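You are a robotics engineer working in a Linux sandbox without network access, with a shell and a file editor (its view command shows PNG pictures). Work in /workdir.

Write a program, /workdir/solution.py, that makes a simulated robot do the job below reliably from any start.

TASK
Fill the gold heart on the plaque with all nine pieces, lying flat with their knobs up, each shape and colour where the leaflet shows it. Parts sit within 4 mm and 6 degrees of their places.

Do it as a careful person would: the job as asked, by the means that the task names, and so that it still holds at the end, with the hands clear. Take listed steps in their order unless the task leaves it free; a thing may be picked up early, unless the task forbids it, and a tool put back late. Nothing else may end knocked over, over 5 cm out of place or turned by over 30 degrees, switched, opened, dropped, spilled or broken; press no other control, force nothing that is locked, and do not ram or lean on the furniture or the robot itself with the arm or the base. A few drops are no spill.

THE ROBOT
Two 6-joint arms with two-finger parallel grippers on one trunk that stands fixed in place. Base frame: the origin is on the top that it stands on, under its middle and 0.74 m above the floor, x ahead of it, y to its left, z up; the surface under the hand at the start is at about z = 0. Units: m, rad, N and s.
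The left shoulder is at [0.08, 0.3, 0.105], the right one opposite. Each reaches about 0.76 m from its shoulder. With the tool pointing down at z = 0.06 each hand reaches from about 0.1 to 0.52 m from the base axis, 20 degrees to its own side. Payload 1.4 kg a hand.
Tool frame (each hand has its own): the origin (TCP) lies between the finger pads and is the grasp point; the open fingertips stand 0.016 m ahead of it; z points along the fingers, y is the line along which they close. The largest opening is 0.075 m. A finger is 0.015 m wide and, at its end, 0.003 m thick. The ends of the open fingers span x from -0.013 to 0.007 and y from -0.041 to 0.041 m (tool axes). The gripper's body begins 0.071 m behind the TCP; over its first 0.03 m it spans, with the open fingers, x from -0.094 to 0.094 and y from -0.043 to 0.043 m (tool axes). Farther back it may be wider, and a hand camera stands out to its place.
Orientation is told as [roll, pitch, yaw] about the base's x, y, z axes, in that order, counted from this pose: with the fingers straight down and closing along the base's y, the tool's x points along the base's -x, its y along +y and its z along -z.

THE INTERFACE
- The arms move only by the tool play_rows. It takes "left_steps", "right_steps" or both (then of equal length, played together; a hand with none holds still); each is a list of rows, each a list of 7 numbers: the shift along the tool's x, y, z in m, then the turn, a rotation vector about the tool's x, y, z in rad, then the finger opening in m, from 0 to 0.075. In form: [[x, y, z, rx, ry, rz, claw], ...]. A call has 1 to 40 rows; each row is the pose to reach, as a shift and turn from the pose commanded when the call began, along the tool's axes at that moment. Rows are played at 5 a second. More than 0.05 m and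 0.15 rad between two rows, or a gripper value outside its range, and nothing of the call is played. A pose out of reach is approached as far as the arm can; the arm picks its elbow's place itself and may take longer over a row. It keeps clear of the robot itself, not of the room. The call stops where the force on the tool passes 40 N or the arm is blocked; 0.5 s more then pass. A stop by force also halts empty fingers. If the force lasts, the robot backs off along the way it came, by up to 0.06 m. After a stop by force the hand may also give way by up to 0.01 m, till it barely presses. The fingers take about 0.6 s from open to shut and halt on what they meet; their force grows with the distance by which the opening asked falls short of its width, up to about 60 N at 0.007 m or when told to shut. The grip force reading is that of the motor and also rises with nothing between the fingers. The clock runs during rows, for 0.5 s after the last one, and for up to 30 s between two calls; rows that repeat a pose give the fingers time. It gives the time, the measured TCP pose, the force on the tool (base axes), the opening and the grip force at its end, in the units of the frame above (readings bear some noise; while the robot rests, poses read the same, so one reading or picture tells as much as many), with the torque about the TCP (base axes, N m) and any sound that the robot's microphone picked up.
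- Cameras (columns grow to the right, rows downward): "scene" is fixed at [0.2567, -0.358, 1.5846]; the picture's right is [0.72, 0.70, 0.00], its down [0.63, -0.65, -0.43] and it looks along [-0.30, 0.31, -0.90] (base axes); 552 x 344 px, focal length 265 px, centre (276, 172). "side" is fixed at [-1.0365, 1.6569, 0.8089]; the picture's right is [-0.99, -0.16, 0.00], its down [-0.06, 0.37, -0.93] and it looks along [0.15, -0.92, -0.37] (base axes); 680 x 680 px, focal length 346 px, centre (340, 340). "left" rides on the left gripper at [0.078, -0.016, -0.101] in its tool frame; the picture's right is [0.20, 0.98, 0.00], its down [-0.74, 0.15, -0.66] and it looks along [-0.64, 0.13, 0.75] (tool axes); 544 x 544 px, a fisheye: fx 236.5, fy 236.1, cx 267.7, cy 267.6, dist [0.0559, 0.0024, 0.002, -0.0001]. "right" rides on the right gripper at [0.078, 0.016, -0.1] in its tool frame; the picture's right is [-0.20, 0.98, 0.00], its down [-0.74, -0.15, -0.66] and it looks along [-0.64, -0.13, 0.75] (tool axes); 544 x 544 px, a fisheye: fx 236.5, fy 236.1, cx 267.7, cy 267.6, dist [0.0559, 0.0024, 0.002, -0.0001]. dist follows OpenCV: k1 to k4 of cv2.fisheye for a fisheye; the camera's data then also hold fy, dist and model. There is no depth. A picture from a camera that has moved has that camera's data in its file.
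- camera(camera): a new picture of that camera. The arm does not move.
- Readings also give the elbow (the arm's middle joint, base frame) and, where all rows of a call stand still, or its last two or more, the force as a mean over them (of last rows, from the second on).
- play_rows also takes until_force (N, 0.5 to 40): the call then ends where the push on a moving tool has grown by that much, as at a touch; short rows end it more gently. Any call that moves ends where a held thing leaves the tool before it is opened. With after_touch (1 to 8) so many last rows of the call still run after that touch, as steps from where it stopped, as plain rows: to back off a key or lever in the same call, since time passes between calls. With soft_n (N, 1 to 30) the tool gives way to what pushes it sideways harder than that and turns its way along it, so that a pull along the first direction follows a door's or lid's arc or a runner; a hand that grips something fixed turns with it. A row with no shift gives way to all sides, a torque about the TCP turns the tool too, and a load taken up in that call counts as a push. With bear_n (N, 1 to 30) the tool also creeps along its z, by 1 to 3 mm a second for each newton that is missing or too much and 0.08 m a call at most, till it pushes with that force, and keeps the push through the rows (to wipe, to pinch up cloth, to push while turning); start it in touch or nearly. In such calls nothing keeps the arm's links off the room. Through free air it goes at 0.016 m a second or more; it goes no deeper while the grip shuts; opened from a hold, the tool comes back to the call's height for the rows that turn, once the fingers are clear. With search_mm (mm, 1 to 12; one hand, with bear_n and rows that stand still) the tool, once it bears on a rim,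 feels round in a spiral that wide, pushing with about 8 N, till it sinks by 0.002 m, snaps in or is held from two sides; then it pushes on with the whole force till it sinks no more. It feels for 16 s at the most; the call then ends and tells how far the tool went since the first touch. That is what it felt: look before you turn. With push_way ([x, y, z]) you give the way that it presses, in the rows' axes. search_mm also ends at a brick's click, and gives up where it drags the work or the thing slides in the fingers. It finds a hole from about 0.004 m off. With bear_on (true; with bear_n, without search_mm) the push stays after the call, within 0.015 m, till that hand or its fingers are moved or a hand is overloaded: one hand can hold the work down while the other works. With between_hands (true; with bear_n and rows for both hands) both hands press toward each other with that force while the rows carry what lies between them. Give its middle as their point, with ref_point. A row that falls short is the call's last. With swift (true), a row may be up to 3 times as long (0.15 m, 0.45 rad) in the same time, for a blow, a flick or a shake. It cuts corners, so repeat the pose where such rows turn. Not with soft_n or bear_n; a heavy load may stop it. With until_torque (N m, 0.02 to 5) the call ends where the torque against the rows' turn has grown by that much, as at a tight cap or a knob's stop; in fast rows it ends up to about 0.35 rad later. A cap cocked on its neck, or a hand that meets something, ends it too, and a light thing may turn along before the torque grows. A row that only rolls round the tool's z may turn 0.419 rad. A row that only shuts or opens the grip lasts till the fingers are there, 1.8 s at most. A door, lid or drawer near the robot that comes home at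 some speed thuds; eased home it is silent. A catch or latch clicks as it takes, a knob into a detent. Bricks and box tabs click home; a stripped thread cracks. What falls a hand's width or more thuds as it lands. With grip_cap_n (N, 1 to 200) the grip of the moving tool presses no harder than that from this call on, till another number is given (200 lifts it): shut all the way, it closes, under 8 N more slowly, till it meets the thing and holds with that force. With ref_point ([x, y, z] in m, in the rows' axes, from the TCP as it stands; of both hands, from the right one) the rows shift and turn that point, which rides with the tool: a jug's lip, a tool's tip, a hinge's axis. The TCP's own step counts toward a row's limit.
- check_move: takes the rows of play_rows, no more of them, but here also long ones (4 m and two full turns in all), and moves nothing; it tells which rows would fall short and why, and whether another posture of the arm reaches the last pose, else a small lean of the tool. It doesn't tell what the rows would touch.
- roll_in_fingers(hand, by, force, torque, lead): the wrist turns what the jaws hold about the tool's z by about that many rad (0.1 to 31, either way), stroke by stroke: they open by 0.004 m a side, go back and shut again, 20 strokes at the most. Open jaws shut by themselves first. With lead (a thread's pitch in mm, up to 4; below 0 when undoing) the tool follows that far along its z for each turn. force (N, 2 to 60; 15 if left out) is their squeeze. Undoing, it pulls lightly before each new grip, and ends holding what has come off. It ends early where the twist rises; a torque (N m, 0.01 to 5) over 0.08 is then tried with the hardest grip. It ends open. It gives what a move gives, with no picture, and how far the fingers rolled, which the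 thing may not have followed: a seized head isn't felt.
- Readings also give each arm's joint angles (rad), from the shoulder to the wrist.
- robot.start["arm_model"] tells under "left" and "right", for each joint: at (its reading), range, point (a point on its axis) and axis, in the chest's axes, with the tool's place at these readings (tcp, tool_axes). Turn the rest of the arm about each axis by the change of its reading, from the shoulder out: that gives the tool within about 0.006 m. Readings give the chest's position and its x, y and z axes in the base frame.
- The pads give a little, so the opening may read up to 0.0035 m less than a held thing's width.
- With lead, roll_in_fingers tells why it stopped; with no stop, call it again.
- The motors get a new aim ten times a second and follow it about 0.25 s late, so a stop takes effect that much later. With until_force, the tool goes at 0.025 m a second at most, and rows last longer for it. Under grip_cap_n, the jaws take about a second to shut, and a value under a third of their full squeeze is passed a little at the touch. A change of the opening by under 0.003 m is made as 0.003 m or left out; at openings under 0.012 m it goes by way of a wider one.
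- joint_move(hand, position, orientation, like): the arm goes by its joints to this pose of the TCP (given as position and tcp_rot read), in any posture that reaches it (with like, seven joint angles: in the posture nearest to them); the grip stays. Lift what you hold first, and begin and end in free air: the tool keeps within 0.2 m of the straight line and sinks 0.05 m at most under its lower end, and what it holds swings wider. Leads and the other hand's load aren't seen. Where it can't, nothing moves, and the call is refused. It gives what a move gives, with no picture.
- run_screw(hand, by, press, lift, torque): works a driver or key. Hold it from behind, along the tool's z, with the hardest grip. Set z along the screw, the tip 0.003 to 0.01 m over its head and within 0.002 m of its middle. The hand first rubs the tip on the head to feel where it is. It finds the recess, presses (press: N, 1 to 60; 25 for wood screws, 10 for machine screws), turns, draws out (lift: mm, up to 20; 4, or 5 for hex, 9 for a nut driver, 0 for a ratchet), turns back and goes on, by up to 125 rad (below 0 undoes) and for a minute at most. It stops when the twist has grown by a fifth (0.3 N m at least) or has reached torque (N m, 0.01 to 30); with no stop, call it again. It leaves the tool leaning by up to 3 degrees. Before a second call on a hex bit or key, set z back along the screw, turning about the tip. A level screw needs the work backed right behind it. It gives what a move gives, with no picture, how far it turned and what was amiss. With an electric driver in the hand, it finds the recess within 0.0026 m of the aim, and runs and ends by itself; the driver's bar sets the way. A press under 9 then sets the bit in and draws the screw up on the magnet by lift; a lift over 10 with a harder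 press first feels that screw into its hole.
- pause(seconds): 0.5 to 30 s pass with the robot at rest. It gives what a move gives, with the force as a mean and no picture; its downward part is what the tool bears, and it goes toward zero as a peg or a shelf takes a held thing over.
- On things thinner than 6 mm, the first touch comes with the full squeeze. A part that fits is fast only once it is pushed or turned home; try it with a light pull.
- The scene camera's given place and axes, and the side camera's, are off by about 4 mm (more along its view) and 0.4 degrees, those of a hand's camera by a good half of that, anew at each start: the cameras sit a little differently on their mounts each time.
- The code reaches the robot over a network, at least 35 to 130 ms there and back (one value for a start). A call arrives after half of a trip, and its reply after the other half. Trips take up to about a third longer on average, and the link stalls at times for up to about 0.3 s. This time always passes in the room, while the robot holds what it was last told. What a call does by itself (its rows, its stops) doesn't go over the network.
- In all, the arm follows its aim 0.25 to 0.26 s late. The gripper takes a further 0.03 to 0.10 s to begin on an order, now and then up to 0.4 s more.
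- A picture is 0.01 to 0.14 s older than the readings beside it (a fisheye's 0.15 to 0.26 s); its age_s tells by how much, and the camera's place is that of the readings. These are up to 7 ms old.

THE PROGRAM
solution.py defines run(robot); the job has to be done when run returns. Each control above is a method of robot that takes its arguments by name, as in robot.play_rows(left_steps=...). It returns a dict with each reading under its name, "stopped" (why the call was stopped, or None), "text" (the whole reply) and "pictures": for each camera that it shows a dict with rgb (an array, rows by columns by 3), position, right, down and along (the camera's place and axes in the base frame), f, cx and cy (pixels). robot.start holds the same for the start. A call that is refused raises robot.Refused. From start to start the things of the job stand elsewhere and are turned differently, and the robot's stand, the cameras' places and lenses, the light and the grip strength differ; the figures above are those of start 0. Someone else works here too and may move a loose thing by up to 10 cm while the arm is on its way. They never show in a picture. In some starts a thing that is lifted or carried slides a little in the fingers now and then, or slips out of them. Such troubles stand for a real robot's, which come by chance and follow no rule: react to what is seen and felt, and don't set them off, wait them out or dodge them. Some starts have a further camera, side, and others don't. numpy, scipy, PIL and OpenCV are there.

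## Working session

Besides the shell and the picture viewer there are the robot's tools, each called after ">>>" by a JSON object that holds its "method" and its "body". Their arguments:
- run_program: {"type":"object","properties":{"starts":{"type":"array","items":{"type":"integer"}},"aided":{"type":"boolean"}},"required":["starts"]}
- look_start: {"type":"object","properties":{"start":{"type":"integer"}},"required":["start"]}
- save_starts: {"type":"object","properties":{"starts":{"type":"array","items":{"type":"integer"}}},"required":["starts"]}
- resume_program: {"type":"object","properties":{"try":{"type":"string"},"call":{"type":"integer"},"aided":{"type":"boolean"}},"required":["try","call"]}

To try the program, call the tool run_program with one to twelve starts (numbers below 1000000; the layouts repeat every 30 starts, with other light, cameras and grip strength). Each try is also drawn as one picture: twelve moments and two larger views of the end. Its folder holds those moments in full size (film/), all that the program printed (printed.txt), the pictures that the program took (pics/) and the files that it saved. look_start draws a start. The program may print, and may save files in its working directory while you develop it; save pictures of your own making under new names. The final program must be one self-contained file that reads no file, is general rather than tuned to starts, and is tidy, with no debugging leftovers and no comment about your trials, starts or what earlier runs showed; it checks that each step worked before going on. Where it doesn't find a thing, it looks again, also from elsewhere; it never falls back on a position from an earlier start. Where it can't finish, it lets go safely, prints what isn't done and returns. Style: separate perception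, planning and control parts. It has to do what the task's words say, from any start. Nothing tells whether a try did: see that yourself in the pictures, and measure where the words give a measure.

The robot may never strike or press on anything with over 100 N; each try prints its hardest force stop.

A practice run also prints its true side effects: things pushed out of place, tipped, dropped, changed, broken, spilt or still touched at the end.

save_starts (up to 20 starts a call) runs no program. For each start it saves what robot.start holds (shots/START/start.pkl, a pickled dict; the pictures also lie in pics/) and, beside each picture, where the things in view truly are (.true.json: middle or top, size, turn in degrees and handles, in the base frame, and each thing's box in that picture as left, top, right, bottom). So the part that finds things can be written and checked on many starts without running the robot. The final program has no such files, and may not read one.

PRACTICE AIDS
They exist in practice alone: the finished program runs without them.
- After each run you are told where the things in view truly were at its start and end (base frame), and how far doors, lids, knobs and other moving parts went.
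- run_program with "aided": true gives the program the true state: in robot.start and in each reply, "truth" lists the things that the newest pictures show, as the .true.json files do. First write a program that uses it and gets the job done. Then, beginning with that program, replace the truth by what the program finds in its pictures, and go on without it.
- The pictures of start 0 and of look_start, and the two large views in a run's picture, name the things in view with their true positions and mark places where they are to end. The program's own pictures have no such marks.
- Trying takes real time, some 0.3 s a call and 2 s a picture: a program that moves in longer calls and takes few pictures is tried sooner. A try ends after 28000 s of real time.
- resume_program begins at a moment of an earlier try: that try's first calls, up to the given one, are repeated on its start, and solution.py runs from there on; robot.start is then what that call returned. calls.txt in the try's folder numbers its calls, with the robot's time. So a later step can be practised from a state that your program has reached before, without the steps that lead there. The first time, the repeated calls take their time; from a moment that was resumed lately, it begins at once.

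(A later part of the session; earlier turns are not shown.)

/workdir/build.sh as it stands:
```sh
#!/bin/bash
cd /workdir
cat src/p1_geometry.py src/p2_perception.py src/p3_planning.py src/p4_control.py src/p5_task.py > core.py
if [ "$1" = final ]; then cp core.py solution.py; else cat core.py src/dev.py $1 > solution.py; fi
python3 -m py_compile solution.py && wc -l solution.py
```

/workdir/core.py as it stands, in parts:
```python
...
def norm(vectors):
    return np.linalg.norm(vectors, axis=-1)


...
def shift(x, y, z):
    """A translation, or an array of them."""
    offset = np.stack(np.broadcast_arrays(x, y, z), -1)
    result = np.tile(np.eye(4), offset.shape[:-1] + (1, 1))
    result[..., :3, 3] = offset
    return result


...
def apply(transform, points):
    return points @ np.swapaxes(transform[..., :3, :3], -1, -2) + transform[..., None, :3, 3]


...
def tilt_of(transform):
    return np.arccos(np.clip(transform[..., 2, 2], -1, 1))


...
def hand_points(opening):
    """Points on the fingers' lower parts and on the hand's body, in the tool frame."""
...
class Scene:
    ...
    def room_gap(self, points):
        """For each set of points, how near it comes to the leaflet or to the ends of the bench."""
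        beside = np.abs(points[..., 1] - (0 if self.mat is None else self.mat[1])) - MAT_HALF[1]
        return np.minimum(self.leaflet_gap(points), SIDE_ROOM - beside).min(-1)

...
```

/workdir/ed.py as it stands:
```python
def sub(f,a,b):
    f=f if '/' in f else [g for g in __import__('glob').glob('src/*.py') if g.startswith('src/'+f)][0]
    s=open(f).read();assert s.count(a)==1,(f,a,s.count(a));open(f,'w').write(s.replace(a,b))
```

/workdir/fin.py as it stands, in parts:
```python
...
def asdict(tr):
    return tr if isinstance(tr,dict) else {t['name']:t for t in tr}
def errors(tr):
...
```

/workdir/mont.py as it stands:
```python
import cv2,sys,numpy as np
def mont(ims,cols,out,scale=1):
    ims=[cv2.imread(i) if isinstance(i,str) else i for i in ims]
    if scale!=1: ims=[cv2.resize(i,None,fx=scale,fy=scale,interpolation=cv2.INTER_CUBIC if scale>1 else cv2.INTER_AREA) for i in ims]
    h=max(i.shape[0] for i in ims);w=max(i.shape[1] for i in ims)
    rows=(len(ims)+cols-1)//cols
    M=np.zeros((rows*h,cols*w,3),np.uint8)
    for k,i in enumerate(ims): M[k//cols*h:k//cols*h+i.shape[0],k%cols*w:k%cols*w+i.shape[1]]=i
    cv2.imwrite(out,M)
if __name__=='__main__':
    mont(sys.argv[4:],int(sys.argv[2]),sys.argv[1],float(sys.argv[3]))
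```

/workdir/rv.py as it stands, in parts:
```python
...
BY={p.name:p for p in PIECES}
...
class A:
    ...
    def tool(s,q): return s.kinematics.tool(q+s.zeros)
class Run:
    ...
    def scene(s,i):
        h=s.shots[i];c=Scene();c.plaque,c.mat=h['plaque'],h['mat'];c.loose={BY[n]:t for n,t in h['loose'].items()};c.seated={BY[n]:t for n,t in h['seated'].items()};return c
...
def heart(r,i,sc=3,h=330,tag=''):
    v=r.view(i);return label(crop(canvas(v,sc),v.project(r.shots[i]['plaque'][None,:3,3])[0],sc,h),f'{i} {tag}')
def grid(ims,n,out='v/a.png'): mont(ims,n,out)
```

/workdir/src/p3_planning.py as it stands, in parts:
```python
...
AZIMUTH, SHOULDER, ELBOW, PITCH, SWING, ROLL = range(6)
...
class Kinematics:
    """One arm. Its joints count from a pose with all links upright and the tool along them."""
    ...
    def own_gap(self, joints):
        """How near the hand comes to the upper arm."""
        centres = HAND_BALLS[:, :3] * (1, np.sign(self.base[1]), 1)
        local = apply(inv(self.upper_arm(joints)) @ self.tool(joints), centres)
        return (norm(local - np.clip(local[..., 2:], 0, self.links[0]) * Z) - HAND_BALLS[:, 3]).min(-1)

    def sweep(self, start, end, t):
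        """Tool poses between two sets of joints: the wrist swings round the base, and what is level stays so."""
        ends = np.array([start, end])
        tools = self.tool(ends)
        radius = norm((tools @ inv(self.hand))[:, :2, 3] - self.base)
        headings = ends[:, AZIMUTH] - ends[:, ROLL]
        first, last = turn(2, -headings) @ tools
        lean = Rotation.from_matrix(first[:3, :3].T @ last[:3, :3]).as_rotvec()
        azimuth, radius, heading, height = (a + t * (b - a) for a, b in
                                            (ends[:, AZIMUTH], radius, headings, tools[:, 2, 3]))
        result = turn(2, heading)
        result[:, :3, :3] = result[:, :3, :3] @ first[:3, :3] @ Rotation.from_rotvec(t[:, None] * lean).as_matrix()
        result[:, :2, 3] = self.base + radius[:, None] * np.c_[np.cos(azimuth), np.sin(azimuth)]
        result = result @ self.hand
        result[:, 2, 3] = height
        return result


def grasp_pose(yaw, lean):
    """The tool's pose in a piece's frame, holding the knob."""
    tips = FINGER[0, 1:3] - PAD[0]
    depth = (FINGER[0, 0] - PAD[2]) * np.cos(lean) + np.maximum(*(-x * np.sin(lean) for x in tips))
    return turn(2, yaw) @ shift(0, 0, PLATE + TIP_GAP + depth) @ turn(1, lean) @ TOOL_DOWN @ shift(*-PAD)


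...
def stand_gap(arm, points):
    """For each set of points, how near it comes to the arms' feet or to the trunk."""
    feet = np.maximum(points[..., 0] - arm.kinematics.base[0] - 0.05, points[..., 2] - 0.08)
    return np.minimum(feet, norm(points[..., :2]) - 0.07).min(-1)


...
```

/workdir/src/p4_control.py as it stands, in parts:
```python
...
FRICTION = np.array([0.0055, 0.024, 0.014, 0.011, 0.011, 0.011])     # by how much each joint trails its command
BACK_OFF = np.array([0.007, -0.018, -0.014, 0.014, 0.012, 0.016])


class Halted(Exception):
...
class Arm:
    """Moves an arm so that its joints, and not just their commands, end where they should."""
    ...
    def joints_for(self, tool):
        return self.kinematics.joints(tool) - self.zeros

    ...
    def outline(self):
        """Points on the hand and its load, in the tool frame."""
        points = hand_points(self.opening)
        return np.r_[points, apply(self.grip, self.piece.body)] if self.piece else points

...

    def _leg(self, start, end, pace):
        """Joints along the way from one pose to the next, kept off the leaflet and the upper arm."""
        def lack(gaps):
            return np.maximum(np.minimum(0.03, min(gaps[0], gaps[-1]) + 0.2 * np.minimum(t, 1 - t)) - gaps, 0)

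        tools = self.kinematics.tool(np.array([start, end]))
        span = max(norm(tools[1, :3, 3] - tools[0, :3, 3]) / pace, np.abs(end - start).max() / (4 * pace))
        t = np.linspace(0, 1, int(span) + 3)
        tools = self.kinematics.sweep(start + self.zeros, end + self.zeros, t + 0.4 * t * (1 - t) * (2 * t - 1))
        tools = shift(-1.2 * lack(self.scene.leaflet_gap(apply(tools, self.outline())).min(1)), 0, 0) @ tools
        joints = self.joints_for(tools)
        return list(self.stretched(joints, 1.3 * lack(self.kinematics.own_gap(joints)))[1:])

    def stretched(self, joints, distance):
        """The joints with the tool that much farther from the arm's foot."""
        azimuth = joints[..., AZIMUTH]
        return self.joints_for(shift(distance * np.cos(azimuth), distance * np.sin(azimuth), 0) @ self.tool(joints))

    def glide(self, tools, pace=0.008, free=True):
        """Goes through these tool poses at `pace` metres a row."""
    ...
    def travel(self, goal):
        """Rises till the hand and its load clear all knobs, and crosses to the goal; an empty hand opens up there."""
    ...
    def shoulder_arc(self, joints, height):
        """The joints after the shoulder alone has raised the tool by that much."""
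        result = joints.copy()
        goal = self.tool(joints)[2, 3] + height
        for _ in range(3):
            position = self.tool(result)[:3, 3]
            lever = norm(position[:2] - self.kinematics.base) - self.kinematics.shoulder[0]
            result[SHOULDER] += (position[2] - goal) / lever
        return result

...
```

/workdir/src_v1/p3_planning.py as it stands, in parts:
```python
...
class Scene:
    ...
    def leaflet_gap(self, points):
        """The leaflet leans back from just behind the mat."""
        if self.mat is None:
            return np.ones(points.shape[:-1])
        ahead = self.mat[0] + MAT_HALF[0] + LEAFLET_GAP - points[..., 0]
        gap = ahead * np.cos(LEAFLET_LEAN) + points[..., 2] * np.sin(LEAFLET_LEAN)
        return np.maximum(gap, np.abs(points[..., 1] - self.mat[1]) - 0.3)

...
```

View /workdir/v/a.png

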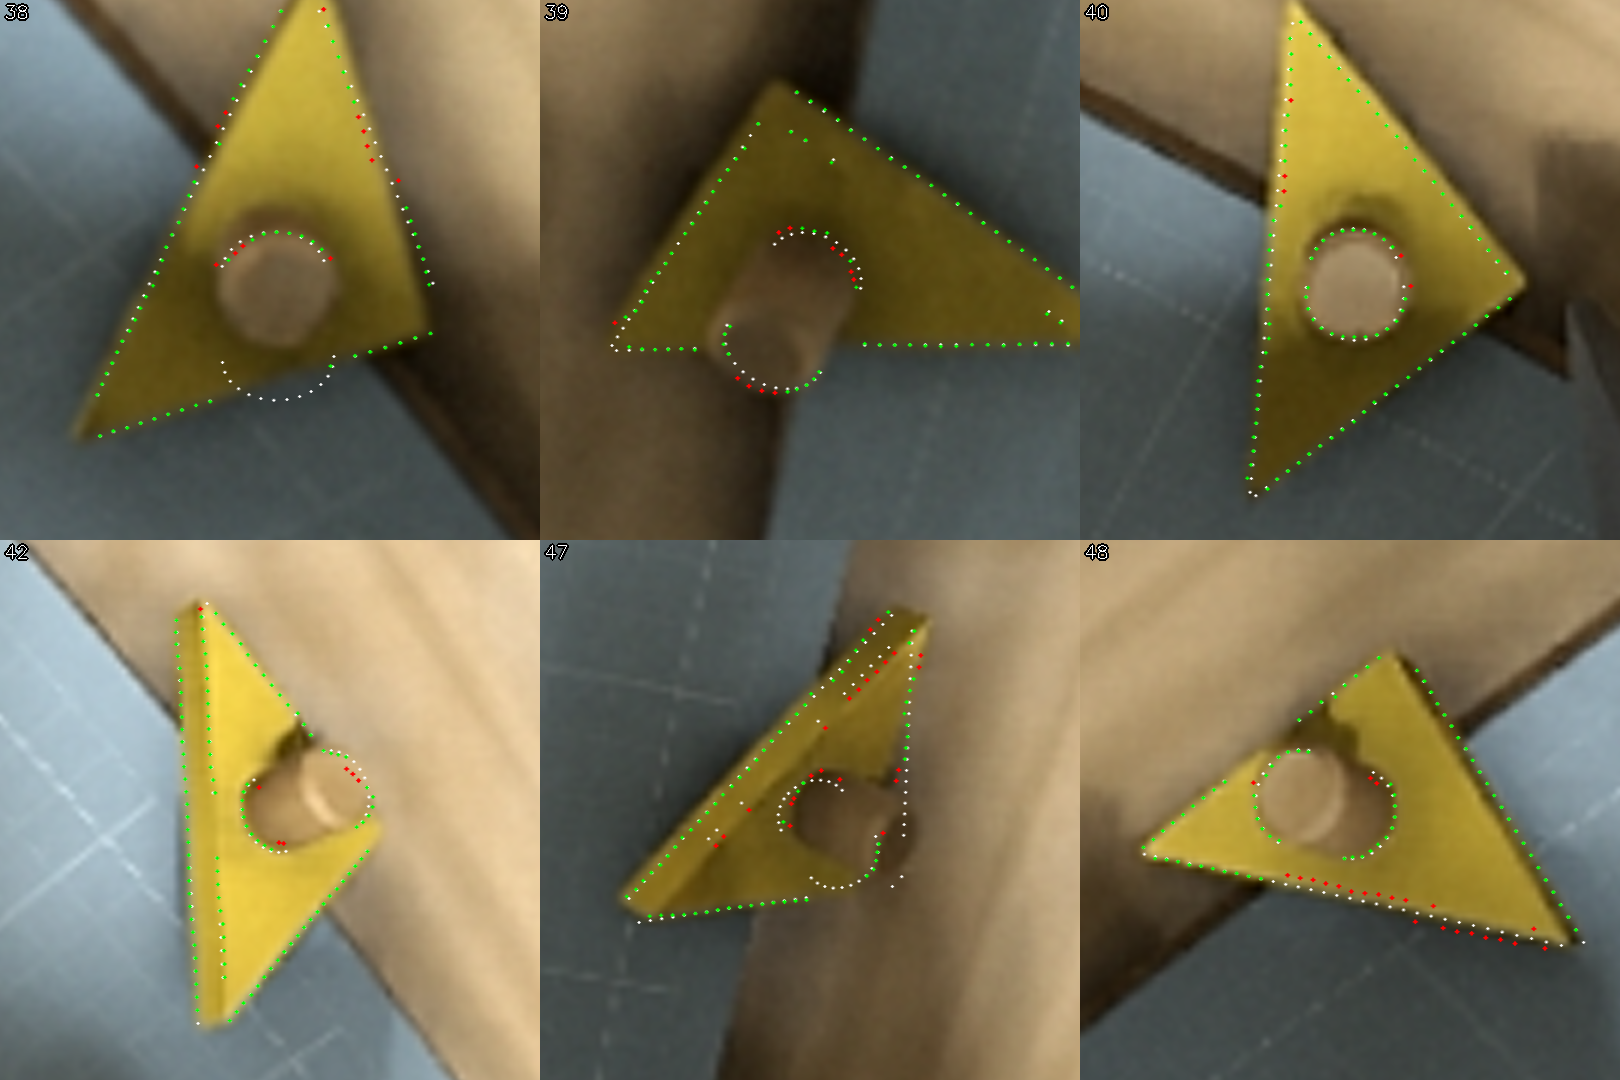

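```bash
cd /workdir; awk -F'[][ ]' '$2>=150 && $2<=246' runs/020_start82/notes.txt | grep -v "held\|crossing" | cut -c1-130; cat > q.py <<'E'
from rv import *
from fin import *
r=Run('020_start82')
for i in (66,71,86,250,264):
    print(i,{n[:8]:(e[0][:2].round(1).tolist(),round(e[1])) for n,e in errors(r.shots[i]['truth']).items() if norm(e[0][:2])<30})
grid([heart(r,i,3,270) for i in (65,69,70,74,78,84)],3)
E
python3 q.py
```

```text
[150 p55 316s] down [ 1.4 -1.5  0.5 11.9 -0.7  1.1] 0.89
[157 p57 326s]       flat teal square 0.94 0.82 [ 0.4 -0.5  0.4  6.6 -2.2  5.1] 0.59
[157 p57 326s]       flat orange long piece 0.97 0.9 [ 1.7  0.7  0.5  6.2 -1.6  3.4] 0.78
[157 p57 326s]       flat purple slanted piece 0.93 0.87 [ 1.4 -0.   0.4 -5.3 -8.7 12.8] 0.65
[157 p57 326s]       flat yellow triangle 0.94 0.86 [ 1.5 -1.2  0.5  2.1  1.6 -5.7] 0.59
[157 p57 326s]       flat pink quarter 0.99 0.95 [ 1.4 -1.9  0.7 -3.8 -2.8  3.4] 0.8
[157 p57 326s] ===== red quarter right spot None cost 4.63
[160 p58 338s] pick change [ 3.3  3.1 -0.   0.   0.  -3.1] 1.0 1.0
[162 p59 342s] grasp miss [-1.3 -0.6  0.9] 1.0 0.74
[170 p62 358s] dipped [ -3.7   0.8   7.   15.4 155.8   7.5]
[171 p62 360s] dipped [ -2.7   1.9   0.7  29.9 145.3   7.9]
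[172 p62 363s] pushed [  1.1  -0.5   2.   -0.7 177.   -0.8]
[173 p62 367s] levelled [ 1.4 -0.2 -0.3 -1.2  9.7  0.5]
[174 p63 367s] down [-0.4 -0.8 -0.  11.5  0.8  1.5] 0.17
[181 p65 378s]       flat teal square 0.97 0.83 [ 0.4 -0.7  0.5 -3.3  2.  -0.7] 0.59
[181 p65 378s]       flat orange long piece 0.98 0.98 [ 1.9  0.7  0.3  5.4  0.  -2. ] 0.57
[181 p65 378s]       flat purple slanted piece 0.93 0.9 [  1.5  -0.2   0.8  21.8  17.1 -22.3] 1.6
[181 p65 378s]       flat yellow triangle 0.92 0.77 [ 1.7 -1.1  0.6 -2.5  5.  -8.8] 0.67
[181 p65 378s]       flat pink quarter 1.0 0.87 [  1.2  -2.4   0.8 -16.1 -17.2  21.7] 1.29
[181 p65 378s]       flat red quarter 0.96 0.91 [ 0.8 -2.   2.1 47.   9.8 -4.7] 3.04
[181 p65 378s] ===== blue quarter left spot None cost 5.35
[184 p66 390s] pick change [-1.5 -0.3 -2.3  0.   0.  -0.4] 0.98 0.98
[186 p67 395s] grasp miss [-0.6  1.   0.1] 1.0 0.76
[196 p71 414s] dipped [ -5.5  -1.2   8.1   3.5 172.4   2.4]
[197 p71 416s] dipped [ -5.6  -1.    7.8   3.9 169.6   4. ]
[198 p71 417s] dipped [ -5.5  -0.5   7.2   6.5 164.5   4.4]
[198 p71 417s] NOT SEATED 0
[210 p75 434s] dipped [ -7.   -0.2   8.3   3.7 171.3  -1.2]
[211 p75 435s] dipped [ -6.9   0.1   8.   -0.  165.6  -1.1]
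[212 p75 437s] dipped [ -6.4   0.9   7.3  -0.6 155.5  -1.3]
[212 p75 437s] NOT SEATED 1
[220 p78 450s] dipped [ -5.9   0.8   4.2  -0.9 179.1  -0.3]
[221 p78 454s] pushed [  2.3   1.    4.2   7.8 183.6  -5.7]
[222 p78 460s] levelled [  2.9  -1.1  10.5 -24.4 -16.5  13.1]
[223 p79 460s] down [  0.6   2.2   9.1  15.7 -24.6  13.3] 9.81
[223 p79 460s] NOT SEATED 2
[229 p81 468s] dipped [ -5.8  -0.1   8.3   8.7 156.9  -1.3]
[230 p81 470s] dipped [ -6.4   1.    7.8  12.9 160.2  -0.9]
[231 p81 472s] dipped [ -7.2   1.6   7.7  24.6 167.1  -2.4]
[231 p81 472s] NOT SEATED 3
[242 p85 487s] dipped [ -7.1  -0.8   7.9   0.6 174.6  -1.6]
[243 p85 488s] dipped [ -7.3  -0.8   7.6   2.7 170.8   0.1]
[244 p85 490s] dipped [ -6.7   0.1   7.3   5.3 167.   -2.2]
[244 p85 490s] NOT SEATED 4
[245 p85 492s] SETBACK the blue quarter does not go in
66 {'teal squ': ([-0.0, -0.9], 0), 'orange l': ([2.1, 0.3], 0), 'purple s': ([2.0, -0.9], 0), 'yellow t': ([1.8, -0.9], 0), 'pink qua': ([1.0, -1.9], 1), 'red quar': ([-0.1, -1.9], 0)}
71 {'teal squ': ([7.0, 5.1], 0), 'orange l': ([7.1, 7.3], 0), 'purple s': ([8.0, 6.1], -1), 'yellow t': ([7.8, -8.0], -1), 'pink qua': ([6.0, -5.7], -2), 'red quar': ([1.1, -0.9], -2), 'blue qua': ([-0.0, -2.8], 0)}
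86 {'teal squ': ([7.0, 5.1], 0), 'orange l': ([8.1, 7.3], 0), 'purple s': ([8.0, 6.1], 0), 'yellow t': ([7.8, -8.0], -1), 'pink qua': ([6.0, -5.6], -3), 'red quar': ([1.1, -0.9], -2)}
250 {'teal squ': ([4.0, 4.1], -1), 'orange l': ([4.0, 4.4], -1), 'purple s': ([5.0, 5.1], -1), 'yellow t': ([4.8, -5.9], 0), 'pink qua': ([5.0, -5.7], -2), 'red quar': ([0.0, 0.1], -1), 'blue qua': ([-1.0, 4.2], 0)}
264 {'teal squ': ([1.0, 0.1], 0), 'orange l': ([1.1, 0.3], 0), 'purple s': ([1.0, 2.1], 0), 'yellow t': ([1.8, -2.9], 0), 'pink qua': ([2.0, -3.8], 0), 'red quar': ([-0.1, 0.1], 0), 'blue qua': ([-0.0, -0.8], 0)}
```

View /workdir/v/a.png

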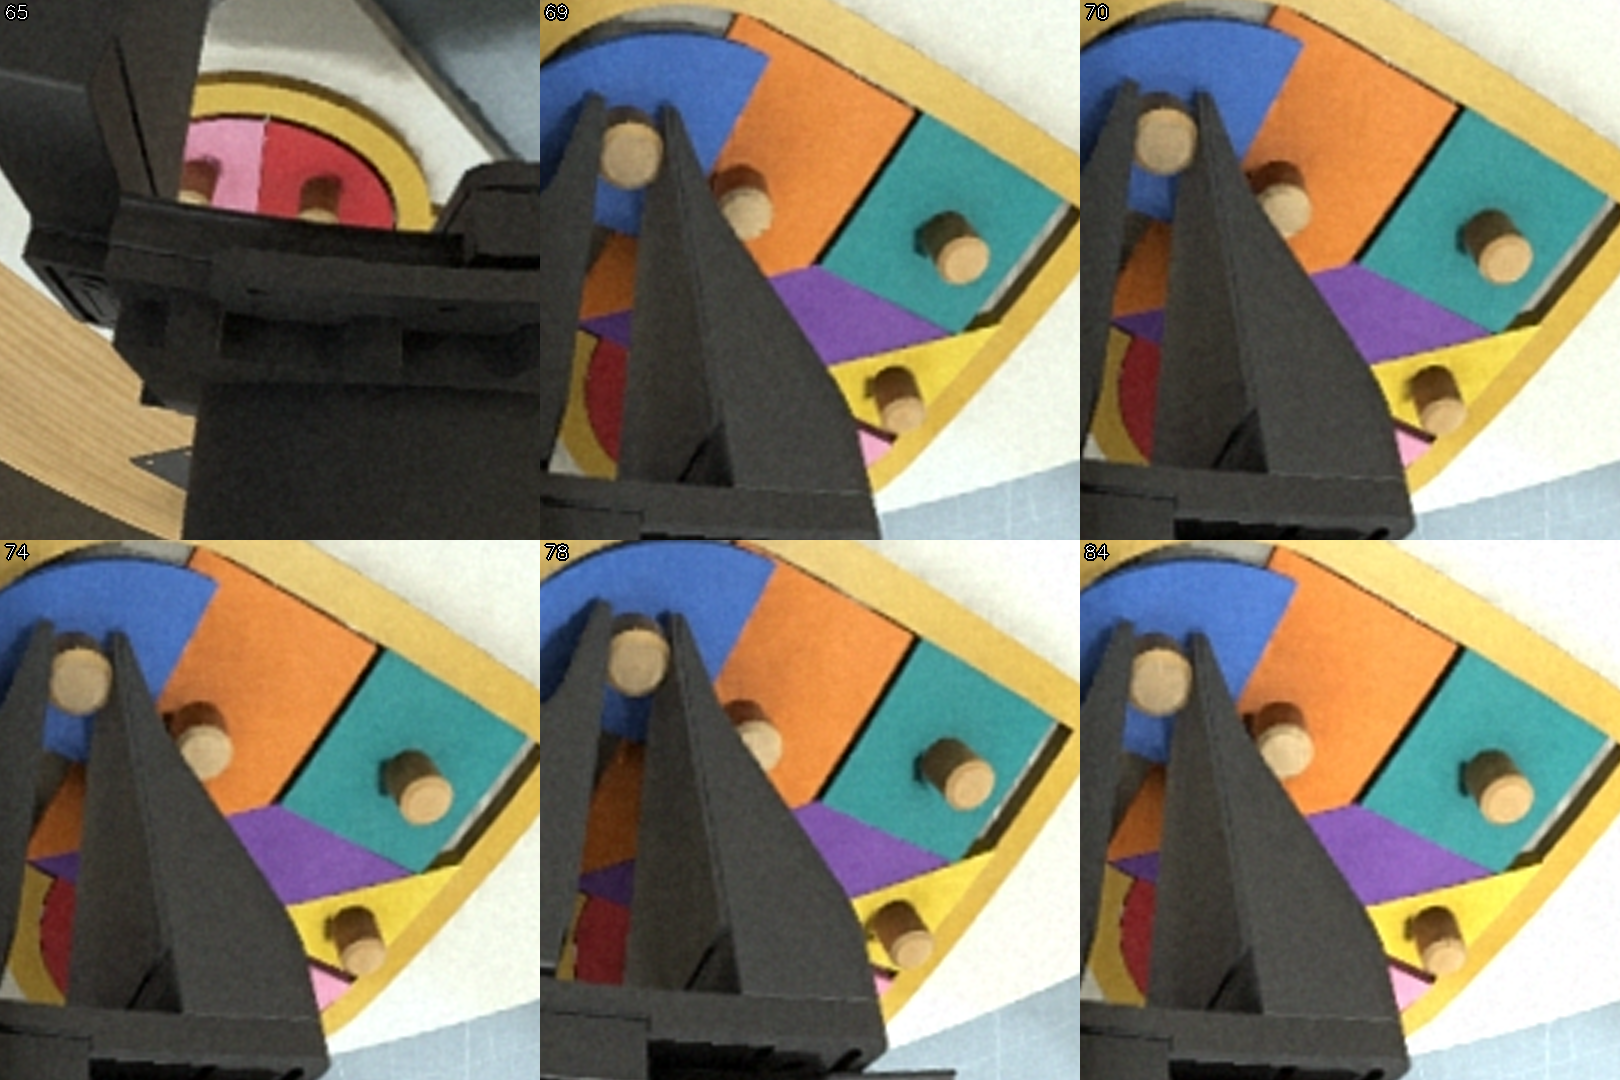

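```bash
cd /workdir; cat > q.py <<'E'
from rv import *
from fin import *
r=Run('020_start82')
for i in range(63,72):
    h=r.shots[i];t=asdict(h['truth'])['heart plaque']
    print(i,h['call'],h['side'],h['piece'],t['centre'],t['yaw'],{n[:6]:(e[0][:3].round(0).tolist(),round(e[1])) for n,e in errors(h['truth']).items() if norm(e[0][:2])<30})
for m in r.log['moves']:
    if 181<=m['call']<=196:
        a=r.arms[m['side']];P=a.tool(np.r_[[m['start']],m['path']])
        print(m['call'],m['side'],len(m['path']),'z',(P[:,2,3]*1e3).round().astype(int).tolist(),'end',a.tool(m['end'])[:3,3]*1e3,np.degrees(m['end']).round())
grid([heart(r,i,3,270) for i in (63,64,66,67,68,69)],3)
E
python3 q.py;awk -F'[][ ]' '$2>=186 && $2<=196' runs/020_start82/notes.txt | cut -c1-130
```

```text
63 179 right None [0.289, -0.056, 0.019] -90.0 {'teal s': ([-0.0, -1.0, 0.0], 0), 'orange': ([2.0, 0.0, 0.0], 0), 'purple': ([2.0, -1.0, 0.0], 0), 'yellow': ([2.0, -1.0, 0.0], 0), 'pink q': ([1.0, -2.0, 0.0], 1), 'red qu': ([-0.0, -2.0, 0.0], 0)}
64 181 right None [0.289, -0.056, 0.019] -90.0 {'teal s': ([-0.0, -1.0, 0.0], 0), 'orange': ([2.0, 0.0, 0.0], 0), 'purple': ([2.0, -1.0, 0.0], 0), 'yellow': ([2.0, -1.0, 0.0], 0), 'pink q': ([1.0, -2.0, 0.0], 1), 'red qu': ([-0.0, -2.0, 0.0], 0)}
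65 184 left None [0.289, -0.056, 0.019] -90.0 {'teal s': ([-0.0, -1.0, 0.0], 0), 'orange': ([2.0, 0.0, 0.0], 0), 'purple': ([2.0, -1.0, 0.0], 0), 'yellow': ([2.0, -1.0, 0.0], 0), 'pink q': ([1.0, -2.0, 0.0], 1), 'red qu': ([-0.0, -2.0, 0.0], 0)}
66 186 left None [0.289, -0.056, 0.019] -90.0 {'teal s': ([-0.0, -1.0, 0.0], 0), 'orange': ([2.0, 0.0, 0.0], 0), 'purple': ([2.0, -1.0, 0.0], 0), 'yellow': ([2.0, -1.0, 0.0], 0), 'pink q': ([1.0, -2.0, 0.0], 1), 'red qu': ([-0.0, -2.0, 0.0], 0)}
67 189 left blue quarter [0.289, -0.056, 0.019] -90.0 {'teal s': ([-0.0, -1.0, 0.0], 0), 'orange': ([2.0, 0.0, 0.0], 0), 'purple': ([2.0, -1.0, 0.0], 0), 'yellow': ([2.0, -1.0, 0.0], 0), 'pink q': ([1.0, -2.0, 0.0], 1), 'red qu': ([-0.0, -2.0, 0.0], 0)}
68 191 left blue quarter [0.289, -0.056, 0.019] -90.0 {'teal s': ([7.0, 5.0, 0.0], 0), 'orange': ([7.0, 7.0, 0.0], -1), 'purple': ([8.0, 6.0, 0.0], -1), 'yellow': ([8.0, -8.0, 0.0], -1), 'pink q': ([6.0, -6.0, 0.0], -2), 'red qu': ([1.0, -1.0, 0.0], -2), 'blue q': ([-4.0, 0.0, 43.0], 0)}
69 193 left blue quarter [0.289, -0.056, 0.019] -90.0 {'teal s': ([7.0, 5.0, 0.0], 0), 'orange': ([7.0, 7.0, 0.0], -1), 'purple': ([8.0, 6.0, 0.0], -1), 'yellow': ([8.0, -8.0, 0.0], -1), 'pink q': ([6.0, -6.0, 0.0], -2), 'red qu': ([1.0, -1.0, 0.0], -2), 'blue q': ([-1.0, 2.0, 21.0], 0)}
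70 195 left blue quarter [0.289, -0.056, 0.019] -90.0 {'teal s': ([7.0, 5.0, 0.0], 0), 'orange': ([7.0, 7.0, 0.0], -1), 'purple': ([8.0, 6.0, 0.0], -1), 'yellow': ([8.0, -8.0, 0.0], -1), 'pink q': ([6.0, -6.0, 0.0], -2), 'red qu': ([1.0, -1.0, 0.0], -2), 'blue q': ([-1.0, 3.0, 16.0], 0)}
71 201 left blue quarter [0.289, -0.056, 0.019] -90.0 {'teal s': ([7.0, 5.0, 0.0], 0), 'orange': ([7.0, 7.0, 0.0], 0), 'purple': ([8.0, 6.0, 0.0], -1), 'yellow': ([8.0, -8.0, 0.0], -1), 'pink q': ([6.0, -6.0, 0.0], -2), 'red qu': ([1.0, -1.0, 0.0], -2), 'blue q': ([-0.0, -3.0, 46.0], 0)}
182 right 13 z [115, 119, 125, 131, 138, 146, 153, 161, 169, 177, 184, 190, 195, 200] end [ 308.3 -379.5  200.4] [-16. -17.  90.  79.   0.  -1.]
183 left 18 z [202, 198, 193, 186, 180, 173, 165, 157, 149, 141, 133, 125, 117, 109, 102, 96, 89, 84, 80] end [454.6  66.2  75.8] [-43.  40.  53.  88. -21.  93.]
185 left 12 z [76, 74, 71, 68, 65, 63, 60, 56, 52, 48, 43, 40, 37] end [456.1  67.   35.7] [-43.  41.  61.  78. -21.  93.]
187 left 3 z [36, 36, 36, 36] end [456.2  67.3  36.1] [-43.  41.  61.  78. -21.  93.]
188 left 6 z [36, 43, 52, 63, 73, 83, 90] end [456.3  68.5  90.2] [-43.  40.  51.  90. -21.  93.]
190 left 37 z [90, 90, 90, 90, 91, 91, 91, 91, 91, 91, 91, 91, 91, 92, 92, 92, 92, 92, 92, 92, 92, 93, 93, 93, 93, 93, 93, 93, 93, 94, 94, 94, 94, 94, 94, 94, 94, 94] end [ 318.4 -119.5   93.8] [ -50.   34.   58.   76.   10. -108.]
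192 left 7 z [94, 91, 87, 85, 82, 78, 74, 71] end [ 320.9 -122.1   70.7] [ -50.   35.   61.   72.   10. -108.]
194 left 5 z [71, 76, 80, 76, 72, 68] end [ 321.  -123.1   65.9] [ -50.   35.   63.   70.   10. -108.]
196 left 6 z [66, 65, 63, 62, 61, 59, 58] end [ 321.1 -122.5   62.7] [ -50.   36.   63.   70.   10. -108.]
[186 p67 395s] grasp miss [-0.6  1.   0.1] 1.0 0.76
[189 p68 399s]       held 0.42 0.31 1.0 [-0.6 -0.9  0.5  1.8  4.2 -1.8] 1.22
[191 p69 407s]       held 0.94 0.68 False False False
[193 p70 410s]       held 0.89 0.65 False False False
[193 p70 410s]    crossing [  0.7  -2.2   0.4 -11.7 -10.2  -2.1] above 9.01
[194 p70 412s]    crossing [-0.1 -0.5  0.1  1.5  2.1  1.9] above 4.13
[195 p71 412s]       held 0.92 0.67 False False False
[195 p71 412s]    crossing [-0.2 -0.9  0.1  2.1  1.8  3.3] above 4.29
[196 p71 414s] dipped [ -5.5  -1.2   8.1   3.5 172.4   2.4]
```

```bash
cd /workdir; cat resume.py; sed -n '186,194p' runs/020_start82/calls.txt | cut -c1-200; ls runs/020_start82; cat > q.py <<'E'
from rv import *
r=Run('020_start82')
print([k for k in r.log['marks'] if 170<k<200])
m=[m for m in r.log['moves'] if m['call']==190][0];a=r.arms['left'];h=r.shots[68]
for q in m['path'][::3]:
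    T=a.tool(q);pts=apply(T,hand_points(0));C=T@h['grip'];b=apply(C,BY['bq'].body)
    print(np.degrees(q).round(),T[:3,3]*1e3,'low hand',pts[pts[:,2].argmin()]*1e3,'piece',b[b[:,2].argmin()]*1e3)
E
python3 q.py
```

```text
import pickle,glob,sys,base64,zlib,subprocess
d=glob.glob(f'/workdir/runs/{sys.argv[1]}*')[0];log=pickle.load(open(d+'/log.pkl','rb'))
if len(sys.argv)<3: print(sorted(log['marks']));sys.exit()
n=int(sys.argv[2])
extra=open(sys.argv[3]).read() if len(sys.argv)>3 else ''
open('extra.py','w').write(f"\nRESUME = ({n}, {base64.b64encode(zlib.compress(log['marks'][n]))!r})\n"+extra)
subprocess.run(['./build.sh','extra.py']);print(d,n)
186 395.1 s camera
187 396.7 s play_rows
188 398.9 s play_rows
189 398.9 s camera
190 407.3 s play_rows
191 407.4 s camera
192 409.8 s play_rows
193 409.9 s camera
194 411.9 s play_rows
calls.txt
film
film.png
log.pkl
notes.txt
pics
printed.txt
solution.py
[176, 181, 189, 199]
[-43.  40.  50.  91. -21.  89.] [451.1  71.7  90.2] low hand [453.4  70.3  73.6] piece [486.5  71.7  63.2]
[-43.  42.  47.  97. -20.  76.] [430.9  80.9  90.5] low hand [433.3  79.9  73.9] piece [465.2  88.1  63.1]
[-44.  44.  44. 104. -18.  61.] [404.1  86.4  90.8] low hand [406.4  86.   74.2] piece [435.3 101.7  63. ]
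[-44.  45.  41. 109. -13.  45.] [372.3  84.9  91.2] low hand [374.4  85.   74.5] piece [397.6 108.   62.8]
[-45.  46.  39. 113.  -7.  27.] [338.8  73.8  91.5] low hand [340.6  74.4  74.8] piece [355.8 103.2  62.7]
[-46.  47.  39. 114.  -1.   9.] [308.2  52.6  91.9] low hand [309.6  53.5  75.2] piece [314.8  85.5  62.6]
[-47.  46.  40. 112.   6.  -9.] [284.7  23.2  92.3] low hand [285.8  24.2  75.6] piece [280.3  55.9  62.5]
[-47.  44.  42. 107.  11. -28.] [271.4 -10.9  92.7] low hand [272.1  -9.8  76. ] piece [256.8  18.3  62.4]
[-48.  42.  46. 100.  14. -47.] [268.9 -44.8  93.1] low hand [269.4 -43.8  76.3] piece [246.3 -22.   62.3]
[-49.  39.  50.  92.  15. -66.] [275.7 -74.4  93.5] low hand [276.  -73.4  76.7] piece [247.7 -59.6  62.2]
[-49.  37.  53.  85.  14. -83.] [288.5 -97.1  93.8] low hand [288.8 -96.2  77. ] piece [257.9 -90.5  62.1]
[-50.  35.  56.  80.  12. -97.] [ 303.6 -112.2   94.1] low hand [ 303.9 -111.3   77.3] piece [ 272.7 -113.    62. ]
[ -50.   34.   58.   76.   10. -108.] [ 317.7 -120.8   94.4] low hand [ 318.  -119.9   77.6] piece [ 287.8 -127.4   62. ]
```

```bash
cd /workdir; cat > q.py <<'E'
from rv import *
from fin import *
n=0
for d in sorted(glob.glob('runs/017_*')+glob.glob('runs/020_*')):
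    r=Run(d.split('/')[1]);out=[]
    for m in r.log['moves']:
        k=r.kin[m['side']];n+=1;over=np.maximum(m['path']-k.high,k.low-m['path'])
        if over.max()>0.02: out.append((m['call'],int(over.max(0).argmax()),round(np.degrees(over.max())),'held' if m['opening']==0 else ''))
    print(d[5:],out)
r=Run('020_start73')
for i in (44,47,50,54,59,66,70,74,76,100,102,108,112):
    print(i,r.shots[i]['call'],{n[:6]:(e[0][:3].round(0).astype(int).tolist(),round(e[1])) for n,e in errors(r.shots[i]['truth']).items() if norm(e[0][:2])<30})
E
python3 q.py;awk -F'[][ ]' '$2>=108 && $2<=200' runs/020_start73/notes.txt | grep -v "crossing" | cut -c1-130
```

```text
017_start1 [(146, 3, 3, ''), (159, 3, 8, 'held')]
017_start11 []
017_start12 []
017_start14 [(247, 3, 17, 'held')]
017_start15 []
017_start19 []
017_start34 []
017_start43 []
017_start48 []
017_start6 []
017_start8 []
017_start9 [(163, 3, 15, 'held')]
020_start10 []
020_start60 []
020_start62 []
020_start63 []
020_start65 []
020_start67 []
020_start73 []
020_start76 []
020_start77 [(62, 3, 5, 'held')]
020_start78 []
020_start82 [(190, 3, 12, 'held')]
020_start86 []
44 117 {'teal s': ([0, -1, 0], 0), 'orange': ([1, -1, 0], 0), 'purple': ([1, -1, 0], 0)}
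47 124 {'teal s': ([0, -1, 0], 0), 'orange': ([1, -1, 0], 0), 'purple': ([1, -1, 0], 0), 'yellow': ([-2, 7, 19], 2)}
50 133 {'teal s': ([0, -1, 0], 0), 'orange': ([1, -1, 0], 0), 'purple': ([1, -1, 0], 0), 'yellow': ([1, -3, 41], 2)}
54 144 {'teal s': ([0, -1, 0], 0), 'orange': ([1, -1, 0], 0), 'purple': ([1, -1, 0], 0), 'yellow': ([2, 3, 43], 1)}
59 157 {'teal s': ([0, -1, 0], 0), 'orange': ([1, 0, 0], 0), 'purple': ([2, 0, 0], 0), 'yellow': ([-3, 0, 39], 2)}
66 178 {'teal s': ([0, -1, 0], 0), 'orange': ([1, 0, 0], 0), 'purple': ([2, 0, 0], 0)}
70 191 {'teal s': ([0, -1, 0], 0), 'orange': ([1, 0, 0], 0), 'purple': ([2, 0, 0], 0), 'yellow': ([2, -6, 44], 0)}
74 204 {'teal s': ([0, -1, 0], 0), 'orange': ([1, 0, 0], 0), 'purple': ([2, 0, 0], 0), 'yellow': ([-1, 2, 0], 0)}
76 209 {'teal s': ([0, -1, 0], 0), 'orange': ([1, 0, 0], 0), 'purple': ([2, 0, 0], 0), 'yellow': ([-1, 2, 0], 0)}
100 277 {'teal s': ([0, -1, 0], 0), 'orange': ([1, 0, 0], 0), 'purple': ([2, 0, 0], 0), 'yellow': ([2, 0, 0], -1), 'pink q': ([0, -2, 0], 1), 'red qu': ([0, -2, 0], 2), 'blue q': ([0, 3, 20], 0)}
102 284 {'teal s': ([0, -1, 0], 0), 'orange': ([0, -1, 0], 0), 'purple': ([1, 0, 0], 0), 'yellow': ([2, -1, 0], 0), 'pink q': ([0, -2, 0], 1), 'red qu': ([0, -2, 0], 1), 'blue q': ([2, -2, 46], 0)}
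108 305 {'teal s': ([0, -1, 0], 0), 'orange': ([0, -1, 0], 0), 'purple': ([1, 0, 0], 0), 'yellow': ([2, -1, 0], 0), 'pink q': ([0, -2, 0], 1), 'red qu': ([0, -2, 0], 1), 'blue q': ([-2, 1, 44], 1)}
112 319 {'teal s': ([0, -1, 0], 0), 'orange': ([-1, -1, 0], 1), 'purple': ([0, -1, 0], 1), 'yellow': ([1, -1, 0], 1), 'pink q': ([0, -2, 0], 1), 'red qu': ([-1, -2, 0], 1), 'blue q': ([1, 0, 0], 1)}
[110 p42 244s]       flat teal square 0.9 0.76 [ 0.  -0.7  0.5 10.7 -1.4 -4.6] 0.81
[110 p42 244s]       flat orange long piece 0.97 0.9 [ 0.7 -0.2  0.4  4.4  0.5  0.8] 0.7
[110 p42 244s]       flat purple slanted piece 0.97 0.93 [ 1.1 -0.9  0.6 -2.2 -8.7 -6.7] 0.73
[110 p42 244s] ===== yellow triangle right spot None cost 0.57
[113 p43 254s] pick change [ 1.1 -1.5  1.3  0.   0.   9. ] 0.87 0.91
[115 p44 260s] grasp miss [-0.1  0.8 -3.2] 0.96 0.59
[117 p45 262s] grasp miss [ 0.5 -1.  -0.3] 0.84 0.6
[120 p46 266s]       held 0.0 0.0 0.98 [ 1.2  0.6 -0.4  0.8 -0.8  0.8] 1.77
[122 p47 270s]       held 0.45 0.24 0.95 [ -0.1  -2.3   3.2 -88.5 -16.  -16.9] 0.65
[124 p48 274s]       held 0.71 0.38 0.8 [ 0.4  2.  -2.  94.  17.  20.6] 1.12
[126 p49 276s]       held 0.67 0.35 0.93 [ 0.5  0.9 -2.1 42.7 13.9 20.8] 1.15
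[127 p49 279s] dipped [ -8.    0.5   4.6   2.3 164.    4.5]
[128 p49 281s] pushed [ -5.   -1.2   5.1  -6.3 185.   -0.3]
[129 p49 286s] levelled [-4.1 -1.4  4.2 -5.6 28.4 -0. ]
[130 p50 286s] down [-2.7  4.6  5.8 26.6 14.9 -1.5] 6.51
[130 p50 286s] NOT SEATED 0
[133 p51 290s]       held 0.88 0.46 False False False
[135 p52 293s]       held 0.74 0.39 0.88 [ 0.4  0.7 -2.2 41.  27.6 21.6] 1.22
[137 p53 295s]       held 0.67 0.35 0.86 [ 0.5  1.8 -2.2 90.6 14.7 20.9] 1.19
[138 p53 298s] dipped [-10.6   0.7   5.    2.4 163.    1.1]
[139 p53 301s] pushed [ -0.9  -1.2   5.    0.7 188.5  -2.7]
[140 p53 306s] levelled [-0.8 -0.7  4.3 -4.2 16.9  6.8]
[141 p54 306s] down [-1.1  1.1  5.5 14.5 13.5  5. ] 5.78
[141 p54 306s] NOT SEATED 1
[144 p55 310s]       held 0.9 0.47 False False False
[146 p56 313s]       held 0.79 0.41 None None None
[148 p57 316s]       held 0.76 0.4 0.81 [ 0.3  0.  -0.1 61.6  9.4 23.6] 0.91
[150 p58 318s]       held 0.76 0.4 0.67 [ 0.2  1.1 -1.3 86.5 16.6 27.8] 0.96
[151 p58 321s] dipped [-13.3  -0.3   3.3 -11.8 174.5   2.8]
[152 p58 324s] pushed [  3.1  -0.2   4.7  -3.9 172.8   3.7]
[153 p58 328s] levelled [ 2.4  1.1  6.5 20.3 -9.5 -1.5]
[154 p59 328s] down [ 1.2  3.2  5.4 12.8 15.6 -5.7] 5.73
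[154 p59 328s] NOT SEATED 2
[157 p60 333s]       held 0.79 0.41 0.9 [ 0.6  1.5 -1.6 91.4 16.3 22.5] 1.28
[159 p61 336s]       held 0.88 0.46 False False False
[161 p62 338s]       held 0.81 0.42 0.95 [ 0.5  1.2 -1.4 92.9 17.  25.9] 1.22
[162 p62 341s] dipped [ -5.8   0.9   7.3  -4.  170.2   2.8]
[163 p62 342s] dipped [ -5.6   1.2   6.9  -2.9 172.8   2.8]
[164 p62 344s] dipped [ -5.4   1.3   6.2   2.8 177.3   4.2]
[164 p62 344s] NOT SEATED 3
[167 p63 348s]       held 0.88 0.46 False False False
[169 p64 351s]       held 0.81 0.42 0.88 [ -0.1   1.5  -1.8 107.9  56.7  50.3] 1.26
[171 p65 354s]       held 0.71 0.38 0.76 [ 0.4  1.9 -2.1 93.2 16.5 25.7] 1.18
[172 p65 356s] dipped [-11.8  -0.5   4.5   2.9 165.6  -0.2]
[173 p65 360s] pushed [ -0.6   0.1   5.4  -1.2 177.6  -4. ]
[174 p65 364s] levelled [-1.8 -0.6  4.6 -6.8 18.4  3.8]
[175 p66 364s] down [-1.7  1.8  5.4 12.9 16.4  4.4] 5.72
[175 p66 364s] NOT SEATED 4
[176 p66 366s] SETBACK the yellow triangle does not go in
[178 p67 369s]       held 0.74 0.39 0.98 [ 0.4  1.4 -1.8 85.4 15.  26.9] 1.14
[181 p67 377s] ===== yellow triangle right spot None cost 0.5
[184 p68 380s] pick change [ 1.4 -1.5  1.   0.   0.   5. ] 0.87 0.9
[186 p69 386s] grasp miss [-0.2  0.2 -1.2] 0.92 0.74
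[189 p70 390s]       held 0.37 0.23 0.91 [-0.1  0.9  0.6 10.5 -1.9 -3.5] 1.02
[191 p71 393s]       held 0.96 0.57 False False False
[193 p72 396s]       held 0.88 0.53 False False False
[194 p72 398s] dipped [ -8.7  -0.2   4.9  12.7 147.3  -0.4]
[195 p72 402s] pushed [  0.1   0.7   3.    4.5 170.4  -2.9]
[196 p72 407s] levelled [-2.  -0.1 -0.2 -2.7 12.3 -0.5]
[197 p73 407s] down [-1.   2.9  0.4 13.   8.9 -2.3] 0.77
```

```bash
cd /workdir; cp -r src src_v6; python3 - <<'E'
from ed import sub
import re
s=open('src/p3_planning.py').read()
a=s.index("\n    def sweep(self");b=s.index("\n\ndef grasp_pose")
open('src/p3_planning.py','w').write(s[:a]+s[b:])
s=open('src/p4_control.py').read()
a=s.index("    def _leg(self");b=s.index("    def stretched(")
s=s[:a]+'''    def _leg(self, start, end, pace):
        """Joints along the way from one pose to the next, kept up, off the leaflet and off the upper arm."""
        def lack(gaps):
            return np.maximum(np.minimum(0.03, min(gaps[0], gaps[-1]) + 0.2 * np.minimum(t, 1 - t)) - gaps, 0)

        def points():
            return apply(self.tool(joints), self.outline())

        move = np.diff(self.tool(np.array([start, end]))[:, :3, 3], axis=0)[0]
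        t = np.linspace(0, 1, int(max(norm(move) / pace, np.abs(end - start).max() / (4 * pace))) + 3)
        t += 0.4 * t * (1 - t) * (2 * t - 1)
        joints = start + t[:, None] * (end - start)
        lowest = points()[..., 2].min(1)
        wanted = lowest[0] + t * (lowest[-1] - lowest[0]) + 4 * t * (1 - t) * min(0.1 * norm(move[:2]), ARCH)
        joints = self.shoulder_arc(joints, np.maximum(wanted - lowest, 0))
        joints = self.joints_for(shift(-1.2 * lack(self.scene.leaflet_gap(points()).min(1)), 0, 0) @ self.tool(joints))
        return list(self.stretched(joints, 1.3 * lack(self.kinematics.own_gap(joints)))[1:])

'''+s[b:]
open('src/p4_control.py','w').write(s)
sub('p4',"""        goal = self.tool(joints)[2, 3] + height
        for _ in range(3):
            position = self.tool(result)[:3, 3]
            lever = norm(position[:2] - self.kinematics.base) - self.kinematics.shoulder[0]
            result[SHOULDER] += (position[2] - goal) / lever
""","""        goal = self.tool(joints)[..., 2, 3] + height
        for _ in range(3):
            position = self.tool(result)[..., :3, 3]
            lever = norm(position[..., :2] - self.kinematics.base) - self.kinematics.shoulder[0]
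            result[..., SHOULDER] += (position[..., 2] - goal) / np.maximum(lever, 0.05)
""")
sub('p4',"""BACK_OFF = np.array([0.007, -0.018, -0.014, 0.014, 0.012, 0.016])
""","""BACK_OFF = np.array([0.007, -0.018, -0.014, 0.014, 0.012, 0.016])
ARCH = 0.008                                                         # how much higher a long move is at its middle
""")
E
./build.sh; cat src_v6/p[1-5]*.py > core_old.py; cat > t_path.py <<'E'
from rv import *
import core_old,core
rows={'old':[],'new':[]}
for d in sorted(glob.glob('runs/017_*')+glob.glob('runs/020_*')):
    r=Run(d.split('/')[1])
    for m in r.log['moves']:
        if not m['free'] or len(m['path'])<6: continue
        nxt=[i for i,h in enumerate(r.shots) if h['call']>=m['call'] and h['side']==m['side']]
        if not nxt: continue
        h=r.shots[nxt[0]]
        if h['mat'] is None or m['opening']==0 and not h['piece']: continue
        a0=r.arms[m['side']]
        if norm(a0.tool(m['path'][-1])[:2,3]-a0.tool(m['start'])[:2,3])<0.03: continue
        for tag,mod in (('old',core_old),('new',core)):
            a=mod.Arm.__new__(mod.Arm);a.kinematics=mod.Kinematics.__new__(mod.Kinematics);vars(a.kinematics).update(vars(a0.kinematics))
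            a.zeros=a0.zeros;a.joints=m['start'];a.opening=m['opening'];a.piece=BY[h['piece']] if m['opening']==0 else None;a.grip=h['grip'];a.scene=r.scene(nxt[0])
            got=[];a.follow=lambda path,free=True:got.extend(path)
            a.travel(a.tool(m['path'][-1]));P=np.array(got);k=a.kinematics
            over=np.maximum(P-k.high,k.low-P).max();P=np.clip(P,k.low+.01,k.high-.01)
            T=a.tool(P);pts=apply(T,a.outline());mv=norm(T[:,:2,3]-a.tool(m['start'])[:2,3]);me=norm(T[:,:2,3]-T[-1,:2,3]);mid=(mv>0.015)&(me>0.015)
            low=pts[mid][...,2].min() if mid.any() else 1
            rows[tag].append((np.degrees(over),low*1e3,a.scene.leaflet_gap(pts).min()*1e3,k.own_gap(P).min()*1e3,stand_gap(a,pts).min()*1e3,a.scene.room_gap(pts).min()*1e3,len(P),norm(np.diff(T[:,:3,3],axis=0)).max()*1e3,norm(np.diff(T[:,:3,3],axis=0)).sum()*1e3,
              np.degrees(tilt_of(T@a.grip).max()) if a.piece else 0,(pts[...,2].min(1).max()*1e3) if a.piece else 0))
print('over low leaflet own stand room rows step length tilt high')
for tag,x in rows.items():
    x=np.array(x);print(tag,len(x));print(np.percentile(x,[0,0.5,2,50,98,100],axis=0))
E
python3 t_path.py
```

```text
1716 solution.py
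over low leaflet own stand room rows step length tilt high
old 1175
[[ -42.7   28.    27.7   26.9  -12.3  -34.9    6.     3.6   29.2    0.     0. ]
 [ -34.1   58.7   35.6   32.4   19.6   -0.4    6.     4.4   32.8    0.     0. ]
 [ -28.    60.5   49.    45.5   40.2   39.4    6.     5.3   43.7    0.     0. ]
 [ -11.2   77.7  139.2   98.3  112.   125.6   12.    25.   183.1    0.     0. ]
 [  -4.7  136.6  265.5  164.5  196.1  225.    26.5   31.8  494.8    9.7   63.8]
 [  17.  1000.   306.1  201.8  238.2  297.2   39.    33.6  632.3   30.7   67.1]]
new 1175
[[ -42.2   60.1   27.7   26.9  -11.2  -34.9    6.     3.7   28.4    0.     0. ]
 [ -34.    61.9   35.6   32.9   19.6   -0.1    6.     4.2   32.2    0.     0. ]
 [ -28.    62.9   48.9   45.5   40.2   39.4    6.     5.    44.3    0.     0. ]
 [ -11.2   83.4  140.6   98.6  112.7  126.8   12.    25.3  182.5    0.     0. ]
 [  -5.   138.2  265.9  161.   193.5  226.2   26.5   32.5  504.7   12.3   74.9]
 [  -4.3 1000.   306.1  201.2  238.3  297.8   39.    33.6  648.9   35.9  104.1]]
```

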